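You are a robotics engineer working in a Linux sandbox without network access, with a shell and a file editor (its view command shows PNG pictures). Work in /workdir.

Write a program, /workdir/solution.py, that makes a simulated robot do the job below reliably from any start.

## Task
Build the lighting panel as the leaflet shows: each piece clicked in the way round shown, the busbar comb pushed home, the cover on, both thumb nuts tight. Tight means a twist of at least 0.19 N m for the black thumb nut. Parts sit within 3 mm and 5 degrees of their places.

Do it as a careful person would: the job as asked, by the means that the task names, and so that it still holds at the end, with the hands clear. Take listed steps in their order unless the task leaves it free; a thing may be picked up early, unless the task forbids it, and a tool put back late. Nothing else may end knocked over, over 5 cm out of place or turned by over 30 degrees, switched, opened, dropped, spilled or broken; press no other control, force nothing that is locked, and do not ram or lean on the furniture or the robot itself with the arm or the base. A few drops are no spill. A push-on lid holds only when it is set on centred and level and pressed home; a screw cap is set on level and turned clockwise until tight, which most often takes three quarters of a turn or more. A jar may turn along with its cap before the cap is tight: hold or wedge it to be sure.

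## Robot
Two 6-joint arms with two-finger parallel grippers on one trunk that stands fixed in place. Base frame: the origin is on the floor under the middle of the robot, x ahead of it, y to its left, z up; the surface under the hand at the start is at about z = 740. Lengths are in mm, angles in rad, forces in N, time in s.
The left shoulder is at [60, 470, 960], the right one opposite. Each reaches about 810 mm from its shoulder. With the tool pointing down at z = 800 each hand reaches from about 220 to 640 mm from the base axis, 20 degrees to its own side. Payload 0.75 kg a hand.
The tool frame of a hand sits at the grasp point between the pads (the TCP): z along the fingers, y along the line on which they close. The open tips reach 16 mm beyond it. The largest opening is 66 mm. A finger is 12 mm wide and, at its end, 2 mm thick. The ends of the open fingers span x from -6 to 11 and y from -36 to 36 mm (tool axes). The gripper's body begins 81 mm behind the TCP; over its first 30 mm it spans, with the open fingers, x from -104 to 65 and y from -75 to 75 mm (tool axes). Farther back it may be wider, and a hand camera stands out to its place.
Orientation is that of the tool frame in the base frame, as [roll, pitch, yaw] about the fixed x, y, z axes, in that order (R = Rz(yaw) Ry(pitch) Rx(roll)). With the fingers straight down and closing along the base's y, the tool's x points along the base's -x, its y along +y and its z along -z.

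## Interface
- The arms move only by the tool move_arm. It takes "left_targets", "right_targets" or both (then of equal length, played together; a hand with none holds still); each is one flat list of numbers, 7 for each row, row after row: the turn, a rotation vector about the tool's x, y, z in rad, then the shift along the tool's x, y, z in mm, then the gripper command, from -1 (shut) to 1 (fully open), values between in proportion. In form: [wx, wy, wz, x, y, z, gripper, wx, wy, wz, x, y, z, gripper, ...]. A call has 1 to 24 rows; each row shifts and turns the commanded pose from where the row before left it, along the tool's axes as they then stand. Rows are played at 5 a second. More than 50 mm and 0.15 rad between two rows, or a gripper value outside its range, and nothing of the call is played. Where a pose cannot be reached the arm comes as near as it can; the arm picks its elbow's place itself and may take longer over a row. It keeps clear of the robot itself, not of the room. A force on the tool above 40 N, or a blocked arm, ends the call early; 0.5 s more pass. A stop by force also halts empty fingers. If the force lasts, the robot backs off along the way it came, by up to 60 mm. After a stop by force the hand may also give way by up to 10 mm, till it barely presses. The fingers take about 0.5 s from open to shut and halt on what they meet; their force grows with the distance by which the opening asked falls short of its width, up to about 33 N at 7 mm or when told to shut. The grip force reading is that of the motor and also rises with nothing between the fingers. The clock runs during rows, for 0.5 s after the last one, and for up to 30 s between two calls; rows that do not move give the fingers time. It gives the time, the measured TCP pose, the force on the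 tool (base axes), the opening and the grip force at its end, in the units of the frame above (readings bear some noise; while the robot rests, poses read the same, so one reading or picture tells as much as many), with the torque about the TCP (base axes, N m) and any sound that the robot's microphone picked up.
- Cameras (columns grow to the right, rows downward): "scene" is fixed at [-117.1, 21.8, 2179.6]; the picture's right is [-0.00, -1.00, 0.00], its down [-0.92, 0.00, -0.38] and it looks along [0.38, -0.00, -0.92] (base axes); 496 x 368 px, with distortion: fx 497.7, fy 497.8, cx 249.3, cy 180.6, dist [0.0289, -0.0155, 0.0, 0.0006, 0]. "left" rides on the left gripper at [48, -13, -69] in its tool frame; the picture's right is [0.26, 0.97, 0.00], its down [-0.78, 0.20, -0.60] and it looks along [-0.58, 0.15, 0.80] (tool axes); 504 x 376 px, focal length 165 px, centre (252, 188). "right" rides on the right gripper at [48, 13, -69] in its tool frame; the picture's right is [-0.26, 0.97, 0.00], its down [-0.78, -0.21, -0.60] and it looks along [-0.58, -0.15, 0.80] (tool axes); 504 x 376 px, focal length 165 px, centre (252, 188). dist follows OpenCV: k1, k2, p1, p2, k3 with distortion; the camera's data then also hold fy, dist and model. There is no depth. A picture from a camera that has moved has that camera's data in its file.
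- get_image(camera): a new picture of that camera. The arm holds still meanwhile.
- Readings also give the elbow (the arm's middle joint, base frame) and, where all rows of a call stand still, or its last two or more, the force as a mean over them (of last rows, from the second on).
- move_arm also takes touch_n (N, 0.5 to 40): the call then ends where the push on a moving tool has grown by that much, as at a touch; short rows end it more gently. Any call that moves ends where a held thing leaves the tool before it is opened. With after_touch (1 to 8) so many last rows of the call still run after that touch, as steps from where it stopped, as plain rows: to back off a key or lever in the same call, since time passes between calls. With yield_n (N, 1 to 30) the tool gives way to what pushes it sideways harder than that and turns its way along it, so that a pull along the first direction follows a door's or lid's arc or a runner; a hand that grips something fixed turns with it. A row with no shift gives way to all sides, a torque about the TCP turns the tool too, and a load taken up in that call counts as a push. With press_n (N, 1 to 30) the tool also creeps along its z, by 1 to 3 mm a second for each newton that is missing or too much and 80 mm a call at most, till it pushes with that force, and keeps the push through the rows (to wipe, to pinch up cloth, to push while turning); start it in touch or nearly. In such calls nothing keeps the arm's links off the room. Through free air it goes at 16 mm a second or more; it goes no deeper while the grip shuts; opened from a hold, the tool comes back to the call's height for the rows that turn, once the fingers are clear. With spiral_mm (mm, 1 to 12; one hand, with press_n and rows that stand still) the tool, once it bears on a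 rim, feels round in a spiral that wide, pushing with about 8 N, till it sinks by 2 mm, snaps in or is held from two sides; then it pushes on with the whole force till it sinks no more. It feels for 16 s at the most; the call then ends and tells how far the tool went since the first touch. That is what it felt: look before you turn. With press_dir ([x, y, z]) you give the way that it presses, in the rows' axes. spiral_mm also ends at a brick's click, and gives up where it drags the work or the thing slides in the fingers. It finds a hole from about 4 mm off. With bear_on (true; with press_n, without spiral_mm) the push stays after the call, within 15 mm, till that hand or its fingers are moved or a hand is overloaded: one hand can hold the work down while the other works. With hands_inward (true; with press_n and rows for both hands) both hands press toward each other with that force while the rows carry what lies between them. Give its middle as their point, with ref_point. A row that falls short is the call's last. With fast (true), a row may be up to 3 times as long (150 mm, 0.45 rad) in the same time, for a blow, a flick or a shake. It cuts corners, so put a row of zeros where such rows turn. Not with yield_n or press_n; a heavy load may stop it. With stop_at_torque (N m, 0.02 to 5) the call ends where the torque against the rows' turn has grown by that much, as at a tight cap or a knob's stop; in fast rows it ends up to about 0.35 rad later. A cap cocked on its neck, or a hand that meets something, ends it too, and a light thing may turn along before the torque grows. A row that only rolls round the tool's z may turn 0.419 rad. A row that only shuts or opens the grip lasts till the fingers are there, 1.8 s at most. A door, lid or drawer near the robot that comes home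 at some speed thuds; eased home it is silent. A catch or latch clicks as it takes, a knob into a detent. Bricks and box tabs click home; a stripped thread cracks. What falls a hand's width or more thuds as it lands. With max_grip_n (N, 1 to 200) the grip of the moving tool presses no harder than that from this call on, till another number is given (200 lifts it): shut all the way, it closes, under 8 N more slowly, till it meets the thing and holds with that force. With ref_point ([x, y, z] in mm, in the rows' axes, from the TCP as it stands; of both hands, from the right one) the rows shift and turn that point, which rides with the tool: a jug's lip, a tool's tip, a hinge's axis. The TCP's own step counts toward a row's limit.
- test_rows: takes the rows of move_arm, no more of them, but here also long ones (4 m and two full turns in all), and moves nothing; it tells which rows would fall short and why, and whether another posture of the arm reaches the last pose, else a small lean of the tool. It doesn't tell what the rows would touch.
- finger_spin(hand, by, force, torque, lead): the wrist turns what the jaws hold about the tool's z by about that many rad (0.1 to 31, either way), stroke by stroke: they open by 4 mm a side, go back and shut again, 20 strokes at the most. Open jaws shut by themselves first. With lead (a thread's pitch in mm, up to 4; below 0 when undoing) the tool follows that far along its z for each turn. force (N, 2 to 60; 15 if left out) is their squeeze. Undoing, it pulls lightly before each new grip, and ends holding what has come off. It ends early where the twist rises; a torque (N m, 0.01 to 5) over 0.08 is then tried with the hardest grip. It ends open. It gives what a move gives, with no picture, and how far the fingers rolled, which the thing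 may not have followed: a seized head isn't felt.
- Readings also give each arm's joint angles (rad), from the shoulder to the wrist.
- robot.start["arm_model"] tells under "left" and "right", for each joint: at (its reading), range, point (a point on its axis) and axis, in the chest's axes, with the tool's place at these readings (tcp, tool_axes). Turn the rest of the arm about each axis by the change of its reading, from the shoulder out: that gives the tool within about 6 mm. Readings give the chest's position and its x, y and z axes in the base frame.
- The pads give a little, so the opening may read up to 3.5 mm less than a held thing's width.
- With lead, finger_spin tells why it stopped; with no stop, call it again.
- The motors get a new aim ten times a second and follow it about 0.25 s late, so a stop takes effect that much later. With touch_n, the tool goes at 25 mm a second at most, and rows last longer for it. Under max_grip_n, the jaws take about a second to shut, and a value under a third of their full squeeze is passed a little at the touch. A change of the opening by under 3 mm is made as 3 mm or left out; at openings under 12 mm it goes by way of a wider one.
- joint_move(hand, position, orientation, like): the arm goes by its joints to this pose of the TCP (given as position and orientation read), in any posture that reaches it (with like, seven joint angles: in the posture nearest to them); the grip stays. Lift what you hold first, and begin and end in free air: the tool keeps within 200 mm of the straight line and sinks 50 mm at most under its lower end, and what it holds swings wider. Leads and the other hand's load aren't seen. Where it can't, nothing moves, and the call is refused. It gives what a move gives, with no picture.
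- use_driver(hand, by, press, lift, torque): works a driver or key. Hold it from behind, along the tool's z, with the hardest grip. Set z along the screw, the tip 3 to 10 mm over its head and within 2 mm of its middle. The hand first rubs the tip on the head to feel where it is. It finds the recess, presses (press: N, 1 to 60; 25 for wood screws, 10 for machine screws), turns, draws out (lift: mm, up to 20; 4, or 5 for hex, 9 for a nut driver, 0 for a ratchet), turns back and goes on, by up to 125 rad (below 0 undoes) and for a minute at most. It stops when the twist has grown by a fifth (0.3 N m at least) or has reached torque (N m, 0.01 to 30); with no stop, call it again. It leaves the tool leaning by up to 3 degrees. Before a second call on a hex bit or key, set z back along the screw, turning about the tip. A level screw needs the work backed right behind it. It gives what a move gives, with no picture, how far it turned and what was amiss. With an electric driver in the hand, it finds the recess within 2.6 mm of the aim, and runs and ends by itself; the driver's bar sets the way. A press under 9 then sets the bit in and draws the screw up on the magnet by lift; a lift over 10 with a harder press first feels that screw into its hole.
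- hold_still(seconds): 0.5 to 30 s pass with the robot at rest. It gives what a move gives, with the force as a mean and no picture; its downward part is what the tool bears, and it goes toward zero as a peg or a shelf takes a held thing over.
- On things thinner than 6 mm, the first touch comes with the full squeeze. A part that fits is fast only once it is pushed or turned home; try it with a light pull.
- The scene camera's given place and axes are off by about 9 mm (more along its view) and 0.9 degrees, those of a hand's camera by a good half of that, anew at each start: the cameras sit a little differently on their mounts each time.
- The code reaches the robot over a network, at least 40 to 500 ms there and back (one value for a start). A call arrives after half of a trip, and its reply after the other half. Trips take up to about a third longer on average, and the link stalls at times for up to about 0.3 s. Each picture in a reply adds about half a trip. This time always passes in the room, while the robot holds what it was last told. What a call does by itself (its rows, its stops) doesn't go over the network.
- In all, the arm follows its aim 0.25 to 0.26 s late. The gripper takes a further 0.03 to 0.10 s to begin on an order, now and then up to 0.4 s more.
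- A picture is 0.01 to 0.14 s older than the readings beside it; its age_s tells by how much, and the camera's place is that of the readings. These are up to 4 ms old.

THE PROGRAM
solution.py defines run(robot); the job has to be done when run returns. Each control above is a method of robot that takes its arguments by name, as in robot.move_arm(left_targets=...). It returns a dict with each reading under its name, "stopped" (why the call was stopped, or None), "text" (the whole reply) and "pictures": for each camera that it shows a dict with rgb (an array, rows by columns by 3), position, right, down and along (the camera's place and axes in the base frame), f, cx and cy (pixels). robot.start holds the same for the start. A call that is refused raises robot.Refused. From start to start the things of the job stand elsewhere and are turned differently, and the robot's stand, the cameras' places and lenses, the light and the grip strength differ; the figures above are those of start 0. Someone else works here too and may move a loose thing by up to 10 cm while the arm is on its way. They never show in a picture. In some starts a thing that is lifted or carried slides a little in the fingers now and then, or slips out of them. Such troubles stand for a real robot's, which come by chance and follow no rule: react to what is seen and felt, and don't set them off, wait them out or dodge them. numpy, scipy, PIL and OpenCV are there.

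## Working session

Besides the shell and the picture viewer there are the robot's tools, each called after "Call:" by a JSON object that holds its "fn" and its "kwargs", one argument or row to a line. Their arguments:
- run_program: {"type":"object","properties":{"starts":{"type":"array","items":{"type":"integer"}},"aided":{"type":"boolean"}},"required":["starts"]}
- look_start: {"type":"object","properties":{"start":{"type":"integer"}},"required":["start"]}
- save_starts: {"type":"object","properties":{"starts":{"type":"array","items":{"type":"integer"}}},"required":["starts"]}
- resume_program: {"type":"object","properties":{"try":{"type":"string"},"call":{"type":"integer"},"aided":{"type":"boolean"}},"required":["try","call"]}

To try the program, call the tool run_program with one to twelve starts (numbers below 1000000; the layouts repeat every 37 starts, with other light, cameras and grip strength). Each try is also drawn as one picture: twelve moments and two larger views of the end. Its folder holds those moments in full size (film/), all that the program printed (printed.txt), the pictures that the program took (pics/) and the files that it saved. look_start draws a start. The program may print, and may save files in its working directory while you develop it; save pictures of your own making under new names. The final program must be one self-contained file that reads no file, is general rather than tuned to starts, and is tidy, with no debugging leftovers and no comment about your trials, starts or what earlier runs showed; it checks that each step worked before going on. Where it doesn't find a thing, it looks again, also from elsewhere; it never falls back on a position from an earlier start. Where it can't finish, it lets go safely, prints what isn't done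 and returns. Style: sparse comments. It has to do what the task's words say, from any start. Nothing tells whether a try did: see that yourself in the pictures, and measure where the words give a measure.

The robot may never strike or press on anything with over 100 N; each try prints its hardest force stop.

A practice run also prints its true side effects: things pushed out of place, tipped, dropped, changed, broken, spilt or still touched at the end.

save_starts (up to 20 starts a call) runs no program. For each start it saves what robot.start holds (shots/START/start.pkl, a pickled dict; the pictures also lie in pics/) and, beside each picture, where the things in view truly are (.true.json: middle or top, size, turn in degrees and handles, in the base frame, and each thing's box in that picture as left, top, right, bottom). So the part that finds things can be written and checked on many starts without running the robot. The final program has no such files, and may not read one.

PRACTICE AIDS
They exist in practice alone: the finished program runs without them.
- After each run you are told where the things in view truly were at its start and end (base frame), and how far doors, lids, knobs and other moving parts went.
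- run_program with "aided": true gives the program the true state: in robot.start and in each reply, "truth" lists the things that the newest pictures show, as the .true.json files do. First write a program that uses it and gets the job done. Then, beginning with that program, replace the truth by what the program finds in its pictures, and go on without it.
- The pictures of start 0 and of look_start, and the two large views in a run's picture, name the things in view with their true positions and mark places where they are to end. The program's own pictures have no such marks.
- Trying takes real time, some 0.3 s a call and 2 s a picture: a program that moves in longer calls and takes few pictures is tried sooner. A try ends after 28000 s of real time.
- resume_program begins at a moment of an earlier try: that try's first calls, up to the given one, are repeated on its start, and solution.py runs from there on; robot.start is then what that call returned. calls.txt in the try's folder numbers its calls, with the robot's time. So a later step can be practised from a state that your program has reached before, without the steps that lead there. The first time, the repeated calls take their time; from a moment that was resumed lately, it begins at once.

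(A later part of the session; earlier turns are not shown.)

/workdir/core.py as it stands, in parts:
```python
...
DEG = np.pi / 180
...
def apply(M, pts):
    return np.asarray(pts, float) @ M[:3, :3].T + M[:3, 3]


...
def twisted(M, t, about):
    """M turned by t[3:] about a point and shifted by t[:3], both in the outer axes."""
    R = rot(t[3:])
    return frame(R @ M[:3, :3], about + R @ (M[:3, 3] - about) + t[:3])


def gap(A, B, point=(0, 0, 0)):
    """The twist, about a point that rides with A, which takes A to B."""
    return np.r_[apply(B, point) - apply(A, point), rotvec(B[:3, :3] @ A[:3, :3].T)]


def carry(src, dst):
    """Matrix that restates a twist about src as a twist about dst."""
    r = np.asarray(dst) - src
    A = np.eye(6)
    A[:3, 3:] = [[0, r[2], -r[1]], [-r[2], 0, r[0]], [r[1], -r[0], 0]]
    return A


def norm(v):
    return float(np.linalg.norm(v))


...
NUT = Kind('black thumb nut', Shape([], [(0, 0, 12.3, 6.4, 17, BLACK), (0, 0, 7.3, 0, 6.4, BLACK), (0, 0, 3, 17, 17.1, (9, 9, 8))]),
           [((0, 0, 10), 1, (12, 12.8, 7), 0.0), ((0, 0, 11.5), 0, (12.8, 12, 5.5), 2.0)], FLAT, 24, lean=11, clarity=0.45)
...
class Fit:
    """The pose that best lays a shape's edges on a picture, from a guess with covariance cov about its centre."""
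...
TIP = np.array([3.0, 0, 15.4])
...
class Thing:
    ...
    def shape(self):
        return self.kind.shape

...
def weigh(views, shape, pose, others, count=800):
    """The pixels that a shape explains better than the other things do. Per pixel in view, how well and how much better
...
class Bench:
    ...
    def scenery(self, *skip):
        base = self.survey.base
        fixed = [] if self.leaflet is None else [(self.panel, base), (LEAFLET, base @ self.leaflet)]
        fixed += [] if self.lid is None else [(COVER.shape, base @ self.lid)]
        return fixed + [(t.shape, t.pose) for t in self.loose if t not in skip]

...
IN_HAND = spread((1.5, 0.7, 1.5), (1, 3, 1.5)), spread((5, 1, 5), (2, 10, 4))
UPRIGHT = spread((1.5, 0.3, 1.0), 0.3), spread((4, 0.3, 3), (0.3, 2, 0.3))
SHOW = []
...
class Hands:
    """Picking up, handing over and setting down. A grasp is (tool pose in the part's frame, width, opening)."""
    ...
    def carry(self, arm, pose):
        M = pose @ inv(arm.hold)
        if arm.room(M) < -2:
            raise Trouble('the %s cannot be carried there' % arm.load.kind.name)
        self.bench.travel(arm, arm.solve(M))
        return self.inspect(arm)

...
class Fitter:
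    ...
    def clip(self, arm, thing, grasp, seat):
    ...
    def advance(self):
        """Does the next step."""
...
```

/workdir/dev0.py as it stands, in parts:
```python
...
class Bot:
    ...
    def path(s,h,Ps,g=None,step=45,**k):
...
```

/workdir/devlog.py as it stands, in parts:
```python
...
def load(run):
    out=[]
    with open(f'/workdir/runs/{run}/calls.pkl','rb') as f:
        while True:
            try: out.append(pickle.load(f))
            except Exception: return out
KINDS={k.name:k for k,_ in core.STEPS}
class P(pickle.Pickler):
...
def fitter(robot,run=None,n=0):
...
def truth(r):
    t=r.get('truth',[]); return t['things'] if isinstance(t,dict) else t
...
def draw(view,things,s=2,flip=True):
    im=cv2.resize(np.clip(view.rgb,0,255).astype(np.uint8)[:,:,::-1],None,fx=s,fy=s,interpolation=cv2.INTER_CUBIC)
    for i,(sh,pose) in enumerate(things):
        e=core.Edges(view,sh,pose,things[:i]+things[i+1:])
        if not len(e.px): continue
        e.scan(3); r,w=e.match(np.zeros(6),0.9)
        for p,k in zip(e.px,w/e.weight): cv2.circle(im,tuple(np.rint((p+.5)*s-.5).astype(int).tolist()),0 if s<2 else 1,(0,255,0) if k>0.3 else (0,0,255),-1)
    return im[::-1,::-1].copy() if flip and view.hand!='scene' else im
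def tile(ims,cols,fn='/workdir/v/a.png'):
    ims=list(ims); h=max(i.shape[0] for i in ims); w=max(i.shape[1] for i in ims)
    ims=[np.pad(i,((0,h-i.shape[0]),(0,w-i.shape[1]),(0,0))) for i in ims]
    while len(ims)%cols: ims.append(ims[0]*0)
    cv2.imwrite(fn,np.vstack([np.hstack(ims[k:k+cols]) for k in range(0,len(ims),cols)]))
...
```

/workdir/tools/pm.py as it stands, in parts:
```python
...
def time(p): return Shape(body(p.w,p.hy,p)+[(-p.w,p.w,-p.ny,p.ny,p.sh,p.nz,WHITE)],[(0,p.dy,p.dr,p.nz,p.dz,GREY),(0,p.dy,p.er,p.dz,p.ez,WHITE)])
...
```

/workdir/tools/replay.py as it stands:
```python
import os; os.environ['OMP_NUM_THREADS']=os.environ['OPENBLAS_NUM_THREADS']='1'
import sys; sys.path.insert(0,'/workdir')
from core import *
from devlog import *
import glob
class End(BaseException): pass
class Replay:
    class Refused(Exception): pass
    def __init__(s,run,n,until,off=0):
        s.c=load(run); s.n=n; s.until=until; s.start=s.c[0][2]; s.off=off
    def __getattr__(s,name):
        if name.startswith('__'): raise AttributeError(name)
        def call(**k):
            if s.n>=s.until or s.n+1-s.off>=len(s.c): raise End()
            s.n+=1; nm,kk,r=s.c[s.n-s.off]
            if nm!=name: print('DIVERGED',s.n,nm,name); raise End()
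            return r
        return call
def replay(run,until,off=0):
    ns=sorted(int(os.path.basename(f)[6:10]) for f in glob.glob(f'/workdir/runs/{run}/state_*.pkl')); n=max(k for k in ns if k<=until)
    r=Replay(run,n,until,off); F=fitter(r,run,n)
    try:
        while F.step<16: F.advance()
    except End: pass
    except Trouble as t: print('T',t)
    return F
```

View /workdir/v/a.png

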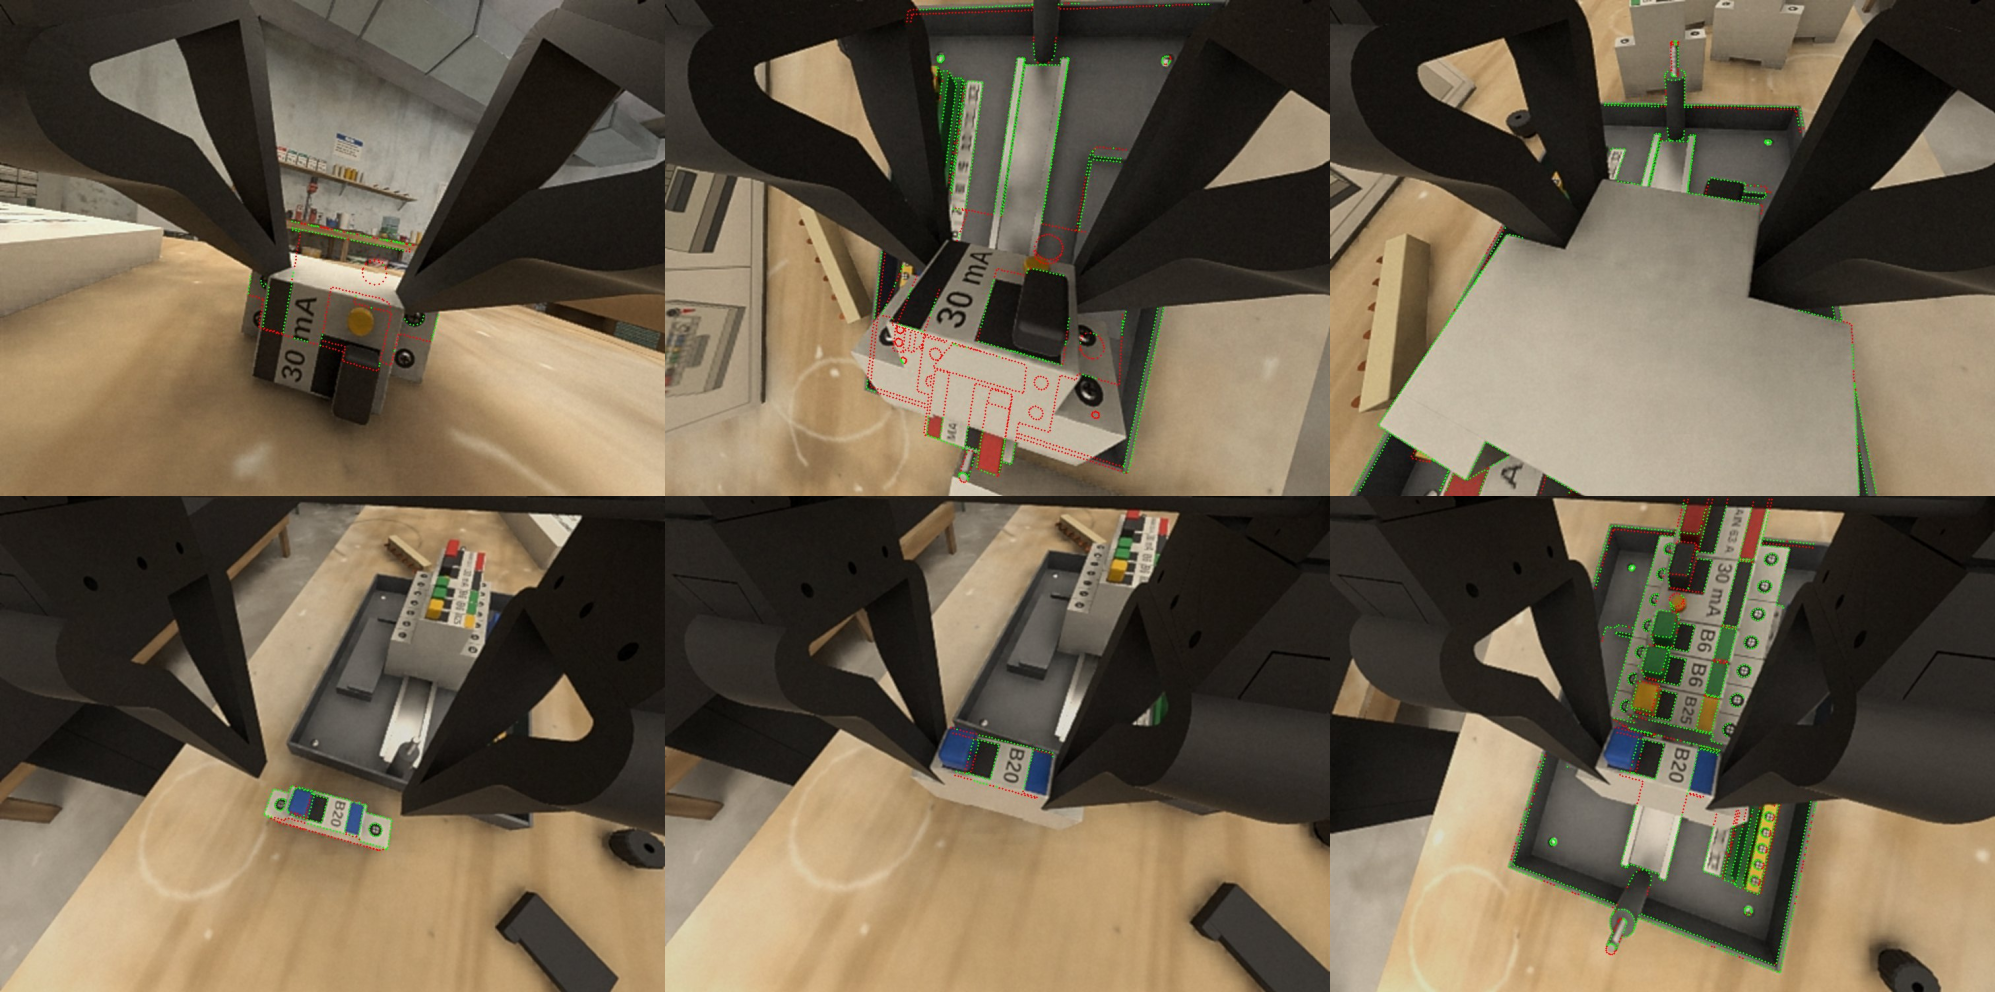

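```bash
cd /workdir && cat > tools/held1.py <<'E'
from replay import *
import core, io, contextlib
from multiprocessing import Pool
def job(run):
    rec=[]; orig=Hands.inspect
    def inspect(self,arm):
        b=self.bench; th=arm.load; r=b.robot; st=(th.kind,arm.pose,arm.taken,arm.hold,b.scenery(th),th.pose)
        pic=b.picture; got=[]
        b.picture=lambda a: got.append(pic(a)) or got[-1]
        try: return orig(self,arm)
        finally:
            del b.picture
            if got:
                T=[x for x in truth(r.c[r.n][2]) if x['name']==th.kind.name]
                T=min(T,key=lambda x:norm(x['centre']-th.middle),default=None)
                rec.append((run,r.n,got[0],*st,T,th.pose))
    Hands.inspect=inspect
    with contextlib.redirect_stdout(io.StringIO()):
        n=min(int(os.path.basename(f)[6:10]) for f in glob.glob(f'/workdir/runs/{run}/state_*.pkl'))
        r=Replay(run,n,9999); F=fitter(r,run,n)
        try:
            while F.step<16: F.advance(); SHOW.clear()
        except (End,Trouble): pass
    Hands.inspect=orig
    print(run,r.n,len(rec),flush=True)
    with open(f'/tmp/held_{run}.pkl','wb') as f: P(f).dump(rec)
if __name__=='__main__':
    with Pool(2) as p: p.map(job,sys.argv[1:],1)
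E
cd tools && time python held1.py 046_start4 046_start16 046_start18 046_start21 046_start29; ls -la /tmp/held_*; cat ../src/60_sight.py | sed -n 1,5p; grep -n "class Fit" -A48 ../src/40_view.py
```

```text
046_start16 1207 65
046_start4 1405 75
046_start18 1307 72
046_start21 1345 80
046_start29 1274 88
-rw-r--r-- 1 agent agent 604788459 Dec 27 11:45 /tmp/held_046_start16.pkl
-rw-r--r-- 1 agent agent 669802429 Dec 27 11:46 /tmp/held_046_start18.pkl
-rw-r--r-- 1 agent agent 744105580 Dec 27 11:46 /tmp/held_046_start21.pkl
-rw-r--r-- 1 agent agent 818297372 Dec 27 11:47 /tmp/held_046_start29.pkl
-rw-r--r-- 1 agent agent 697666495 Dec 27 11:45 /tmp/held_046_start4.pkl
# ---------------------------------------------------------------- calibration

DOWN = np.diag([-1.0, 1, -1])


153:class Fit:
154-    """The pose that best lays a shape's edges on a picture, from a guess with covariance cov about its centre."""
155-
156-    def __init__(self, view, shape, pose, cov, others=()):
157-        cov = cov + spread(0.02, 0.02)
158-        prior, root = np.linalg.inv(cov), np.linalg.cholesky(cov)
159-        self.pose, self.twist, self.info, self.share, self.support = pose, np.zeros(6), np.zeros((6, 6)), 0.0, 0.0
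160-        rng = np.random.default_rng(0)
161-        for stage in range(4):
162-            e = self.edges = Edges(view, shape, self.pose, others)
163-            if e.weight.sum() < 3:
164-                self.share = self.support = 0.0
165-                return
166-            sigma = float(np.percentile(np.linalg.norm(e.J @ root, axis=1), 80)) * (1, 0.35, 0, 0)[stage]
167-            reach = int(np.clip(3 * sigma + 2, 3, 30))
168-            e.scan(reach)
169-            starts = [np.zeros(6)]
170-            if sigma > 1:
171-                tries = rng.normal(size=(3000, 6)) @ root.T * (1.15, 0.4)[stage]
172-                blur = cv2.GaussianBlur(e.like.astype(np.float32), (2 * reach + 1, 1), max(0.8, sigma / 4), borderType=0)
173-                i = np.arange(0, len(e.J), 1 + len(e.J) // 400)
174-                at = np.clip(np.rint(e.J[i] @ tries.T).astype(int) + reach, 0, 2 * reach)
175-                starts += list(tries[np.argsort(-((e.weight * e.even)[i] @ blur[i[:, None], at]))[:12]])
176-            scales = np.r_[np.geomspace(max(1.2, sigma / 3), 0.8, 5), 0.7, 0.7]
177-            results = []
178-            for t in starts:
179-                t, H = e.settle(t, prior, self.twist, scales)
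180-                results.append((e.match(t, 0.9)[1] @ e.even - 0.2 * (t + self.twist) @ prior @ (t + self.twist), t, H))
181-            _, t, self.info = max(results, key=lambda r: r[0])
182-            self.pose = twisted(self.pose, t, e.centre)
183-            self.twist = gap(pose, self.pose, shape.centre)
184-            self.support = float(e.match(t, 0.9)[1].sum())
185-            self.share = self.support / e.weight.sum()
186-            if sigma <= 1 and np.abs(e.J @ t).max() < 0.8 or self.share < 0.1:
187-                break
188-        self.strain = float(self.twist @ prior @ self.twist)
189-
190-
191-def sweep(view, shape, poses, radius, others=(), keep=3):
192-    """Slides each pose over the bench within radius; gives the best (score, pose) pairs."""
193-    results = []
194-    slopes = None
195-    for pose in poses:
196-        e = Edges(view, shape, pose, others, step=3.0)
197-        if e.weight.sum() < 3:
198-            continue
199-        i = np.arange(0, len(e.px), 1 + len(e.px) // 120)
200-        move = [view.project(e.pts[i] + d)[0] - e.px[i] for d in (X, Y)]
201-        scale = float(np.sqrt(np.median((move[0] ** 2 + move[1] ** 2).sum(1)) / 2))
real	2m59.144s
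user	5m4.857s
sys	0m7.588s
```

```bash
cd /workdir/tools && cat > held2.py <<'E'
from replay import *
from multiprocessing import Pool
def unp(fn):
    class U(pickle.Unpickler):
        def persistent_load(s,i): return None if i[0] in('robot','grasps') else KINDS[i[1]] if i[0]=='kind' else KINDS[i[1]].shape
    return U(open(fn,'rb')).load()
def job(fn):
    out=[]
    for run,n,view,kind,tool,taken,hold,others,pose0,T,final in unp(fn):
        mid=apply(tool@hold,kind.shape.centre)
        A=carry(tool[:3,3],mid)@np.kron(np.eye(2),tool[:3,:3])
        c=list(zip((taken,hold),UPRIGHT if kind is NUT else IN_HAND))+[(twisted(hold,np.r_[0,0,0,Y*a],TIP-7*Z),IN_HAND[1]) for a in np.arange(-1.6,1.7,0.4)]
        t0=time.time(); fits=[Fit(view,kind.shape,tool@h,A@cov@A.T,others) for h,cov in c]
        W=[weigh([view],kind.shape,f.pose,others) for f in fits]
        out.append((run,n,kind.name,T,[(f.pose,f.share,f.support,w) for f,w in zip(fits,W)],final,tool,taken,time.time()-t0))
    return out
if __name__=='__main__':
    with Pool(2) as p: R=sum(p.map(job,sorted(glob.glob('/tmp/held_046*.pkl')),1),[])
    pickle.dump(R,open('/tmp/heldfits.pkl','wb'))
E
time python held2.py; cat > held3.py <<'E'
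from replay import *
R=pickle.load(open('/tmp/heldfits.pkl','rb'))
tilt=lambda P: np.arccos(np.clip(P[2,2],-1,1))/DEG
print(np.mean([r[-1] for r in R]))
for run,n,k,T,F,final,tool,taken,_ in R:
    if not T: continue
    e=abs(tilt(final)-T['tilt'])
    best=max(F,key=lambda f:f[3].gain*f[1]); 
    eb=abs(tilt(best[0])-T['tilt'])
    f0=F[0]
    if e>5 or eb>5 or f0[3].agreement<0.5:
        print(run[4:],n,k[:14],'true',T['tilt'],'used %.0f'%tilt(final),'|',' '.join('%s%.0f:%.2f,%.2f,%.1fk'%('*'*(f is best),tilt(f[0]),f[1],f[3].agreement,f[3].gain/1000) for f in F[:2]+sorted(F[2:],key=lambda f:-f[3].gain*f[1])[:2]))
E
python held3.py
```

```text
0.3161762225000482
start16 73 blue neutral b true 48 used 47 | 47:0.39,0.41,2.0k *48:0.40,0.42,2.1k 48:0.40,0.42,2.1k 47:0.34,0.41,2.1k
start16 75 blue neutral b true 2 used 1 | 1:0.32,0.40,1.7k *1:0.32,0.40,1.8k 1:0.32,0.40,1.8k 9:0.23,0.37,1.4k
start16 78 blue neutral b true 2 used 0 | *0:0.31,0.41,1.9k 1:0.31,0.41,1.8k 1:0.31,0.41,1.8k 2:0.24,0.34,1.5k
start16 115 green earth ba true 43 used 44 | 44:0.35,0.41,1.7k 44:0.35,0.41,1.7k *44:0.35,0.41,1.7k 44:0.35,0.41,1.7k
start16 117 green earth ba true 2 used 3 | 3:0.37,0.43,2.0k 3:0.37,0.43,2.0k *2:0.38,0.46,2.1k 3:0.39,0.44,2.0k
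start16 119 green earth ba true 1 used 0 | 0:0.38,0.43,2.1k 3:0.40,0.43,2.1k *3:0.40,0.43,2.1k 3:0.40,0.43,2.1k
start16 182 black earth le true 90 used 91 | 91:0.43,0.52,2.5k 91:0.43,0.52,2.5k *108:0.29,0.56,3.7k 91:0.43,0.52,2.5k
start16 276 yellow breaker true 1 used 0 | 0:0.51,0.49,-4.3k 0:0.51,0.49,-4.4k *84:0.15,0.35,-0.4k 97:0.21,0.29,-0.7k
start16 312 blue breaker true 1 used 1 | 1:0.25,0.59,1.1k 1:0.25,0.59,1.2k *32:0.28,0.56,1.3k 1:0.25,0.59,1.2k
start16 394 white blanking true 90 used 91 | 91:0.41,0.44,-0.1k 91:0.41,0.44,-0.1k *91:0.41,0.44,-0.0k 91:0.41,0.44,-0.1k
start16 457 black end stop true 1 used 0 | *0:0.52,0.47,1.4k 0:0.53,0.47,1.3k 1:0.53,0.46,1.3k 0:0.53,0.47,1.3k
start18 96 blue neutral b true 40 used 40 | 40:0.47,0.38,1.6k 40:0.47,0.38,1.6k *40:0.47,0.38,1.6k 39:0.48,0.38,1.6k
start18 98 blue neutral b true 1 used 1 | 1:0.52,0.46,2.0k *1:0.52,0.46,2.0k 1:0.52,0.46,2.0k 1:0.52,0.46,2.0k
start18 103 blue neutral b true 2 used 1 | *1:0.52,0.45,1.7k 2:0.50,0.44,1.7k 2:0.53,0.44,1.7k 2:0.53,0.44,1.7k
start18 139 green earth ba true 92 used 92 | 92:0.38,0.44,0.9k *92:0.39,0.44,0.9k 92:0.39,0.44,0.9k 89:0.14,0.30,0.5k
start18 141 green earth ba true 32 used 32 | *32:0.41,0.22,0.3k 32:0.40,0.22,0.3k 32:0.40,0.22,0.3k 32:0.18,0.27,0.4k
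start18 153 green earth ba true 32 used 31 | *31:0.50,0.49,2.6k 31:0.51,0.49,2.6k 31:0.51,0.49,2.6k 31:0.51,0.49,2.6k
start18 155 green earth ba true 1 used 0 | 0:0.56,0.49,2.7k 1:0.56,0.50,2.7k *1:0.56,0.50,2.7k 1:0.56,0.50,2.7k
start18 202 red main switc true 2 used 1 | 1:0.23,0.54,3.0k 6:0.20,0.51,3.2k *90:0.26,0.47,2.8k 6:0.20,0.51,3.2k
start18 409 blue breaker true 90 used 90 | *90:0.59,0.49,1.0k 90:0.60,0.48,1.0k 90:0.60,0.49,1.0k 90:0.60,0.48,1.0k
start18 454 grey time swit true 90 used 91 | 91:0.34,0.32,-2.5k 91:0.34,0.32,-2.5k *177:0.16,0.39,0.8k 153:0.10,0.31,-1.6k
start18 498 white blanking true 90 used 90 | 90:0.77,0.30,-1.1k 90:0.78,0.30,-1.1k *64:0.02,0.08,-2.5k 151:0.29,0.48,-1.1k
start18 553 black end stop true 1 used 0 | 0:0.54,0.49,1.4k 0:0.54,0.49,1.4k *1:0.54,0.50,1.5k 0:0.54,0.49,1.4k
start18 650 black thumb nu true 1 used 0 | 0:0.62,0.63,0.9k 1:0.66,0.64,0.9k *7:0.68,0.65,0.9k 4:0.69,0.65,0.9k
start18 668 black thumb nu true 0 used 0 | 0:0.60,0.70,0.9k 1:0.62,0.71,0.9k *5:0.64,0.72,1.0k 3:0.62,0.72,1.0k
start18 670 black thumb nu true 0 used 0 | 0:0.60,0.74,0.9k 1:0.62,0.75,1.0k *6:0.64,0.76,1.0k 4:0.64,0.77,1.0k
start18 997 black thumb nu true 0 used 0 | 0:0.58,0.45,0.6k 1:0.61,0.45,0.6k *3:0.63,0.47,0.7k 5:0.63,0.47,0.7k
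start21 62 blue neutral b true 91 used 91 | 91:0.42,0.45,1.0k *91:0.43,0.46,1.0k 91:0.43,0.46,1.0k 91:0.25,0.33,0.3k
start21 64 blue neutral b true 45 used 45 | 45:0.43,0.31,0.6k 45:0.43,0.32,0.6k *45:0.44,0.32,0.6k 45:0.43,0.32,0.6k
start21 75 blue neutral b true 45 used 45 | 45:0.47,0.41,2.2k 45:0.47,0.41,2.2k *45:0.47,0.41,2.2k 45:0.47,0.41,2.2k
start21 80 blue neutral b true 1 used 0 | 0:0.49,0.48,2.3k 1:0.49,0.48,2.3k *0:0.49,0.48,2.3k 1:0.49,0.48,2.3k
start21 116 green earth ba true 91 used 92 | 92:0.44,0.38,0.8k *92:0.45,0.39,0.8k 92:0.45,0.39,0.8k 92:0.45,0.38,0.8k
start21 118 green earth ba true 41 used 40 | 41:0.29,0.27,0.5k *40:0.36,0.26,0.5k 40:0.36,0.26,0.5k 40:0.29,0.25,0.5k
start21 129 green earth ba true 41 used 39 | 39:0.44,0.37,1.9k 39:0.44,0.38,1.9k *40:0.46,0.37,1.9k 39:0.44,0.38,1.9k
start21 131 green earth ba true 1 used 0 | 0:0.50,0.43,2.1k 1:0.49,0.45,2.2k *1:0.50,0.44,2.2k 1:0.50,0.45,2.2k
start21 135 green earth ba true 1 used 2 | 2:0.51,0.45,1.8k *3:0.52,0.44,1.7k 3:0.52,0.44,1.7k 3:0.52,0.44,1.7k
start21 244 black earth le true 90 used 92 | 92:0.28,0.34,1.4k 93:0.28,0.34,1.4k *127:0.23,0.53,5.0k 179:0.14,0.30,4.3k
start21 247 black earth le true 56 used 26 | 5:0.11,0.31,-0.1k 26:0.26,0.42,1.2k *95:0.18,0.56,5.4k 82:0.18,0.57,5.4k
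start21 253 black earth le true 89 used 89 | 5:0.01,0.48,-0.3k 2:0.06,0.44,-0.7k *89:0.67,0.85,28.1k 89:0.65,0.85,28.0k
start21 260 black earth le true 4 used 3 | 3:0.49,0.25,-19.6k 3:0.49,0.25,-19.7k *99:0.22,0.45,2.1k 66:0.08,0.39,1.9k
start21 322 green breaker true 0 used 0 | 0:0.63,0.50,1.9k 0:0.63,0.50,1.9k *0:0.63,0.50,1.9k 0:0.63,0.50,1.9k
start21 324 green breaker true 0 used 1 | 1:0.62,0.44,0.7k *1:0.62,0.45,0.7k 1:0.62,0.45,0.7k 1:0.62,0.44,0.7k
start21 460 grey time swit true 50 used 78 | 51:0.21,0.53,8.7k 50:0.18,0.50,7.9k *78:0.36,0.55,8.8k 59:0.25,0.59,9.2k
start21 462 grey time swit true 90 used 1 | 1:0.39,0.38,0.9k 1:0.42,0.38,0.3k *10:0.33,0.45,2.2k 55:0.21,0.47,2.4k
start21 488 grey time swit true 89 used 89 | 89:0.38,0.51,1.8k 89:0.38,0.51,1.8k *1:0.36,0.49,2.1k 89:0.38,0.51,1.8k
start21 491 grey time swit true 1 used 1 | 1:0.43,0.80,17.7k 2:0.43,0.79,17.6k *92:0.64,0.78,13.3k 2:0.43,0.79,17.6k
start21 534 white blanking true 90 used 91 | 91:0.81,0.29,-1.1k 91:0.82,0.29,-1.1k *60:0.09,0.12,-2.6k 178:0.37,0.19,-0.7k
start21 561 black end stop true 90 used 90 | 90:0.45,0.74,1.4k 90:0.46,0.74,1.4k *172:0.42,0.66,3.6k 155:0.33,0.66,3.2k
start21 995 black thumb nu true 1 used 1 | 1:0.60,0.75,1.0k 1:0.60,0.74,1.0k *7:0.66,0.75,1.0k 4:0.65,0.76,1.1k
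start21 1013 black thumb nu true 0 used 0 | 0:0.60,0.74,1.0k 2:0.63,0.74,1.0k *5:0.67,0.76,1.0k 4:0.67,0.76,1.0k
start29 141 blue neutral b true 45 used 45 | *45:0.37,0.37,1.5k 44:0.37,0.37,1.5k 44:0.37,0.37,1.5k 44:0.37,0.37,1.4k
start29 143 blue neutral b true 1 used 2 | 2:0.46,0.44,1.7k *2:0.46,0.44,1.7k 2:0.46,0.44,1.7k 2:0.47,0.44,1.7k
start29 146 blue neutral b true 2 used 1 | 1:0.44,0.45,1.5k 3:0.47,0.43,1.3k *3:0.47,0.43,1.3k 3:0.47,0.43,1.3k
start29 176 green earth ba true 92 used 92 | 92:0.32,0.38,0.7k 91:0.33,0.37,0.7k *93:0.39,0.60,0.8k 91:0.33,0.37,0.7k
start29 178 green earth ba true 36 used 36 | 36:0.37,0.21,0.4k *36:0.41,0.21,0.4k 36:0.41,0.21,0.4k 37:0.17,0.21,0.2k
start29 189 green earth ba true 36 used 35 | 35:0.45,0.40,1.6k 35:0.45,0.40,1.6k *36:0.45,0.40,1.6k 35:0.45,0.40,1.6k
start29 191 green earth ba true 1 used 1 | 1:0.48,0.40,1.7k 3:0.50,0.40,1.7k *3:0.50,0.40,1.7k 3:0.50,0.40,1.7k
start29 193 green earth ba true 1 used 2 | 2:0.49,0.42,1.7k 1:0.49,0.42,1.7k *2:0.50,0.42,1.7k 1:0.49,0.42,1.7k
start29 406 blue breaker true 1 used 21 | 1:0.30,0.58,1.0k 1:0.31,0.57,1.0k *21:0.39,0.67,1.5k 1:0.32,0.58,1.0k
start29 408 blue breaker true 21 used 1 | 1:0.43,0.60,0.8k 1:0.43,0.60,0.7k *21:0.53,0.73,1.7k 21:0.52,0.73,1.6k
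start29 413 blue breaker true 20 used 0 | 0:0.45,0.65,0.8k 1:0.46,0.64,0.8k *20:0.54,0.73,1.5k 20:0.54,0.73,1.5k
start29 440 blue breaker true 20 used 1 | 1:0.47,0.59,0.7k 0:0.47,0.59,0.8k *20:0.53,0.72,1.5k 20:0.53,0.73,1.5k
start29 474 blue breaker true 21 used 0 | 0:0.47,0.60,0.8k 0:0.46,0.60,0.8k *21:0.52,0.72,1.6k 21:0.52,0.72,1.6k
start29 500 blue breaker true 21 used 0 | 0:0.46,0.59,0.7k 0:0.46,0.59,0.8k *21:0.52,0.72,1.6k 21:0.52,0.72,1.6k
start29 517 blue breaker true 22 used 0 | 0:0.40,0.52,0.6k 0:0.40,0.51,0.6k *22:0.51,0.70,1.6k 22:0.51,0.70,1.6k
start29 520 blue breaker true 22 used 1 | 1:0.43,0.56,0.7k 1:0.43,0.55,0.7k *22:0.53,0.71,1.6k 22:0.53,0.71,1.6k
start29 552 blue breaker true 21 used 2 | 2:0.44,0.54,0.7k 1:0.43,0.54,0.7k *21:0.51,0.70,1.6k 21:0.51,0.70,1.6k
start29 584 blue breaker true 22 used 0 | 0:0.45,0.56,0.7k 0:0.46,0.56,0.7k *22:0.52,0.72,1.7k 22:0.51,0.72,1.7k
start29 611 blue breaker true 22 used 1 | 1:0.44,0.54,0.7k 1:0.45,0.54,0.7k *22:0.48,0.72,1.7k 22:0.49,0.72,1.7k
start29 630 blue breaker true 23 used 0 | 0:0.39,0.66,1.5k 1:0.39,0.65,1.5k *23:0.38,0.80,2.4k 23:0.38,0.80,2.4k
start29 716 blue breaker true 1 used 1 | 1:0.56,0.48,0.9k 1:0.55,0.48,0.9k *1:0.56,0.48,0.9k 1:0.55,0.48,0.9k
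start29 806 white blanking true 90 used 90 | 90:0.72,0.39,-0.7k 90:0.74,0.40,-0.7k *158:0.22,0.41,-1.3k 70:0.23,0.10,-1.8k
start29 868 black end stop true 1 used 1 | 1:0.43,0.41,1.4k 0:0.43,0.42,1.5k *1:0.44,0.42,1.5k 0:0.43,0.42,1.5k
start29 985 black thumb nu true 0 used 0 | 0:0.57,0.71,0.8k 1:0.61,0.72,0.8k *5:0.63,0.74,0.9k 3:0.61,0.74,0.9k
start29 987 black thumb nu true 0 used 0 | 0:0.53,0.73,0.9k 1:0.57,0.74,0.9k *5:0.58,0.75,0.9k 3:0.58,0.75,0.9k
start4 79 blue neutral b true 42 used 42 | 42:0.56,0.50,3.5k *42:0.56,0.49,3.5k 42:0.56,0.49,3.5k 43:0.56,0.50,3.5k
start4 90 blue neutral b true 42 used 41 | 41:0.45,0.33,1.1k 42:0.45,0.32,1.2k *42:0.45,0.32,1.2k 42:0.45,0.32,1.2k
start4 92 blue neutral b true 0 used 0 | *0:0.47,0.45,1.8k 2:0.48,0.44,1.7k 3:0.48,0.44,1.7k 2:0.48,0.44,1.7k
start4 94 blue neutral b true 0 used 1 | 1:0.49,0.47,1.7k 2:0.50,0.48,1.8k *2:0.50,0.48,1.8k 2:0.50,0.48,1.8k
start4 127 green earth ba true 49 used 48 | *48:0.36,0.40,1.0k 48:0.35,0.40,1.0k 48:0.35,0.40,1.0k 48:0.35,0.40,1.0k
start4 129 green earth ba true 1 used 1 | 1:0.33,0.44,1.1k 1:0.33,0.44,1.1k *1:0.33,0.45,1.1k 1:0.33,0.44,1.1k
start4 134 green earth ba true 0 used 0 | 0:0.30,0.35,0.9k 0:0.31,0.35,0.8k *0:0.31,0.35,0.8k 0:0.31,0.35,0.8k
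start4 386 blue breaker true 0 used 1 | 1:0.34,0.72,2.0k 1:0.35,0.72,2.0k *11:0.43,0.69,1.9k 1:0.35,0.72,2.0k
start4 600 black end stop true 1 used 1 | 1:0.56,0.50,1.5k 1:0.56,0.50,1.5k *1:0.57,0.50,1.5k 1:0.56,0.50,1.5k
start4 684 black thumb nu true 0 used 5 | 0:0.49,0.46,0.6k 0:0.51,0.47,0.6k *5:0.58,0.49,0.7k 8:0.57,0.50,0.7k
start4 686 black thumb nu true 9 used 0 | 0:0.58,0.55,0.8k 0:0.58,0.55,0.8k *2:0.60,0.55,0.8k 64:0.54,0.60,0.9k
start4 712 black thumb nu true 0 used 0 | 0:0.57,0.75,0.8k 1:0.60,0.76,0.9k *5:0.62,0.75,0.9k 3:0.62,0.75,0.9k
start4 1096 black thumb nu true 1 used 0 | 0:0.61,0.59,0.9k 1:0.62,0.60,0.9k *24:0.63,0.61,0.9k 2:0.62,0.60,0.9k
start4 1098 black thumb nu true 0 used 0 | 0:0.60,0.57,0.9k 1:0.61,0.58,0.9k *27:0.61,0.62,0.9k 25:0.63,0.60,0.9k
start4 1113 black thumb nu true 0 used 0 | 0:0.63,0.63,0.9k 2:0.66,0.64,0.9k *5:0.68,0.65,0.9k 4:0.68,0.65,0.9k
real	1m11.316s
user	1m54.674s
sys	0m6.777s
```

```bash
cd /workdir/tools && cat > held4.py <<'E'
from replay import *
R=pickle.load(open('/tmp/heldfits.pkl','rb'))
tilt=lambda P: np.arccos(np.clip(P[2,2],-1,1))/DEG
S={'share':lambda f:f[1],'support':lambda f:f[2],'sup*share':lambda f:f[1]*f[2],'sup*agr':lambda f:f[2]*f[3].agreement,'sup*sh*agr':lambda f:f[2]*f[1]*f[3].agreement, 'sh*agr':lambda f:f[1]*f[3].agreement}
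res={k:[] for k in S}; sw={k:[] for k in S}
for run,n,k,T,F,final,tool,taken,_ in R:
    if not T or 'nut' in k or (run[-2:]=='21' and n in(244,247,462)): continue
    ok=[f for f in F if abs(tilt(f[0])-T['tilt'])<4]
    if not ok: print('none',run,n); continue
    swung=not any(f is F[0] for f in ok)
    r=max(ok,key=lambda f:f[2]) if swung else F[0]
    good=[f for f in F if norm(gap(f[0],r[0])[3:])<5*DEG]; bad=[f for f in F if norm(gap(f[0],r[0])[3:])>8*DEG]
    for key,s in S.items():
        if swung: sw[key].append(round(max(map(s,good))/s(F[0]),2))
        if bad: res[key].append((round(max(map(s,bad))/max(map(s,good)),2),run[9:],n))
for k in S: print(k,len(res[k]),sorted(res[k])[::-1][:9],'\n   swung',sw[k])
E
python held4.py
```

```text
share 332 [(np.float64(1.7), '21', 460), (np.float64(1.5), '21', 491), (np.float64(1.43), '21', 488), (np.float64(1.34), '16', 402), (np.float64(1.28), '21', 561), (np.float64(1.24), '4', 551), (np.float64(1.24), '29', 406), (np.float64(1.23), '4', 548), (np.float64(1.23), '4', 386)] 
   swung [np.float64(83.71), np.float64(1.22), np.float64(1.2), np.float64(1.13), np.float64(1.12), np.float64(1.13), np.float64(1.27), np.float64(1.24), np.float64(1.16), np.float64(1.15), np.float64(1.1), np.float64(0.99)]
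support 332 [(2.14, '16', 402), (1.86, '21', 297), (1.67, '16', 397), (1.62, '21', 299), (1.45, '18', 501), (1.44, '16', 334), (1.42, '18', 253), (1.42, '18', 249), (1.38, '16', 289)] 
   swung [71.34, 2.66, 2.5, 2.62, 2.68, 2.69, 2.75, 2.64, 2.67, 2.56, 2.28, 1.46]
sup*share 332 [(np.float64(2.9), '16', 402), (np.float64(1.76), '21', 297), (np.float64(1.4), '21', 299), (np.float64(1.38), '16', 312), (np.float64(1.35), '16', 334), (np.float64(1.3), '4', 170), (np.float64(1.3), '16', 289), (np.float64(1.29), '18', 253), (np.float64(1.28), '29', 176)] 
   swung [np.float64(5971.5), np.float64(3.25), np.float64(2.99), np.float64(2.98), np.float64(2.99), np.float64(3.03), np.float64(3.49), np.float64(3.28), np.float64(3.1), np.float64(2.94), np.float64(2.51), np.float64(1.45)]
sup*agr 332 [(np.float64(2.13), '16', 402), (np.float64(1.75), '29', 176), (np.float64(1.65), '21', 297), (np.float64(1.54), '21', 299), (np.float64(1.4), '16', 397), (np.float64(1.38), '18', 253), (np.float64(1.37), '18', 249), (np.float64(1.06), '21', 564), (np.float64(1.06), '16', 457)] 
   swung [np.float64(125.27), np.float64(3.27), np.float64(2.8), np.float64(3.23), np.float64(3.22), np.float64(3.3), np.float64(3.74), np.float64(3.38), np.float64(3.47), np.float64(3.28), np.float64(3.02), np.float64(1.76)]
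sup*sh*agr 332 [(np.float64(2.88), '16', 402), (np.float64(2.07), '29', 176), (np.float64(1.57), '21', 297), (np.float64(1.33), '21', 299), (np.float64(1.26), '18', 253), (np.float64(1.24), '18', 249), (np.float64(1.16), '21', 488), (np.float64(1.06), '21', 460), (np.float64(1.04), '21', 491)] 
   swung [np.float64(10485.82), np.float64(3.99), np.float64(3.35), np.float64(3.67), np.float64(3.6), np.float64(3.73), np.float64(4.74), np.float64(4.2), np.float64(4.03), np.float64(3.77), np.float64(3.33), np.float64(1.75)]
sh*agr 332 [(np.float64(1.9), '29', 176), (np.float64(1.75), '21', 460), (np.float64(1.65), '21', 488), (np.float64(1.46), '21', 491), (np.float64(1.43), '29', 406), (np.float64(1.33), '16', 402), (np.float64(1.3), '21', 116), (np.float64(1.29), '4', 551), (np.float64(1.21), '29', 809)] 
   swung [np.float64(146.99), np.float64(1.5), np.float64(1.34), np.float64(1.4), np.float64(1.34), np.float64(1.39), np.float64(1.72), np.float64(1.59), np.float64(1.51), np.float64(1.47), np.float64(1.46), np.float64(1.2)]
```

```bash
cd /workdir/tools && cat > held5.py <<'E'
from held2 import *
R=pickle.load(open('/tmp/heldfits.pkl','rb')); tilt=lambda P: np.arccos(np.clip(P[2,2],-1,1))/DEG
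ims=[]
want={'16':[402],'29':[176],'21':[297,244,247,460]}
for s,ns in want.items():
  V={r[1]:r for r in unp(f'/tmp/held_046_start{s}.pkl')}
  for run,n,k,T,F,final,tool,taken,_ in R:
    if run[9:]==s and n in ns:
        sc=lambda f:f[1]*f[2]*f[3].agreement
        b=max(F,key=sc); v=V[n]
        print(s,n,k,T['tilt'],' '.join('%.0f:%.2f,%.0f,%.2f'%(tilt(f[0]),f[1],f[2],f[3].agreement) for f in F))
        for f in (F[0],b): ims.append(cv2.resize(draw(v[2],[(v[3].shape,f[0])],2),None,fx=.5,fy=.5,interpolation=3))
tile(ims,4)
E
python held5.py
```

```text
16 402 white blanking piece 0 1:0.56,36,0.93 1:0.55,37,0.93 86:0.05,4,0.26 64:0.10,7,0.33 39:0.09,5,0.47 1:0.56,36,0.93 1:0.55,37,0.93 20:0.75,78,0.92 51:0.19,8,0.71 90:0.30,49,0.69 92:0.30,50,0.68
29 176 green earth bar 92 92:0.32,28,0.38 91:0.33,29,0.37 90:0.13,34,0.11 91:0.13,32,0.14 91:0.14,23,0.20 93:0.39,32,0.60 91:0.33,29,0.37 91:0.24,28,0.27 91:0.09,25,0.16 93:0.09,32,0.10 91:0.06,20,0.07
21 244 black earth leakage trip 90 92:0.28,105,0.34 93:0.28,104,0.34 179:0.14,23,0.30 149:0.09,17,0.47 127:0.23,72,0.53 110:0.22,74,0.37 93:0.28,104,0.34 71:0.19,50,0.27 28:0.22,59,0.39 1:0.21,62,0.28 3:0.16,53,0.17
21 247 black earth leakage trip 56 5:0.11,38,0.31 26:0.26,89,0.42 92:0.17,20,0.23 61:0.16,39,0.29 58:0.13,26,0.32 24:0.13,35,0.35 26:0.26,89,0.42 34:0.17,77,0.45 39:0.21,90,0.55 82:0.18,67,0.57 95:0.18,60,0.56
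21 297 green breaker 1 1:0.56,116,0.72 1:0.56,115,0.72 100:0.23,35,0.25 75:0.16,29,0.18 18:0.33,77,0.47 1:0.56,113,0.73 1:0.56,115,0.72 9:0.53,215,0.64 15:0.32,97,0.47 81:0.09,33,0.07 100:0.08,28,0.07
21 460 grey time switch 50 51:0.21,91,0.53 50:0.18,78,0.50 111:0.23,28,0.60 84:0.17,39,0.52 73:0.21,81,0.53 59:0.18,80,0.59 50:0.18,78,0.50 52:0.11,48,0.46 59:0.25,74,0.59 73:0.20,37,0.48 78:0.36,42,0.55
```

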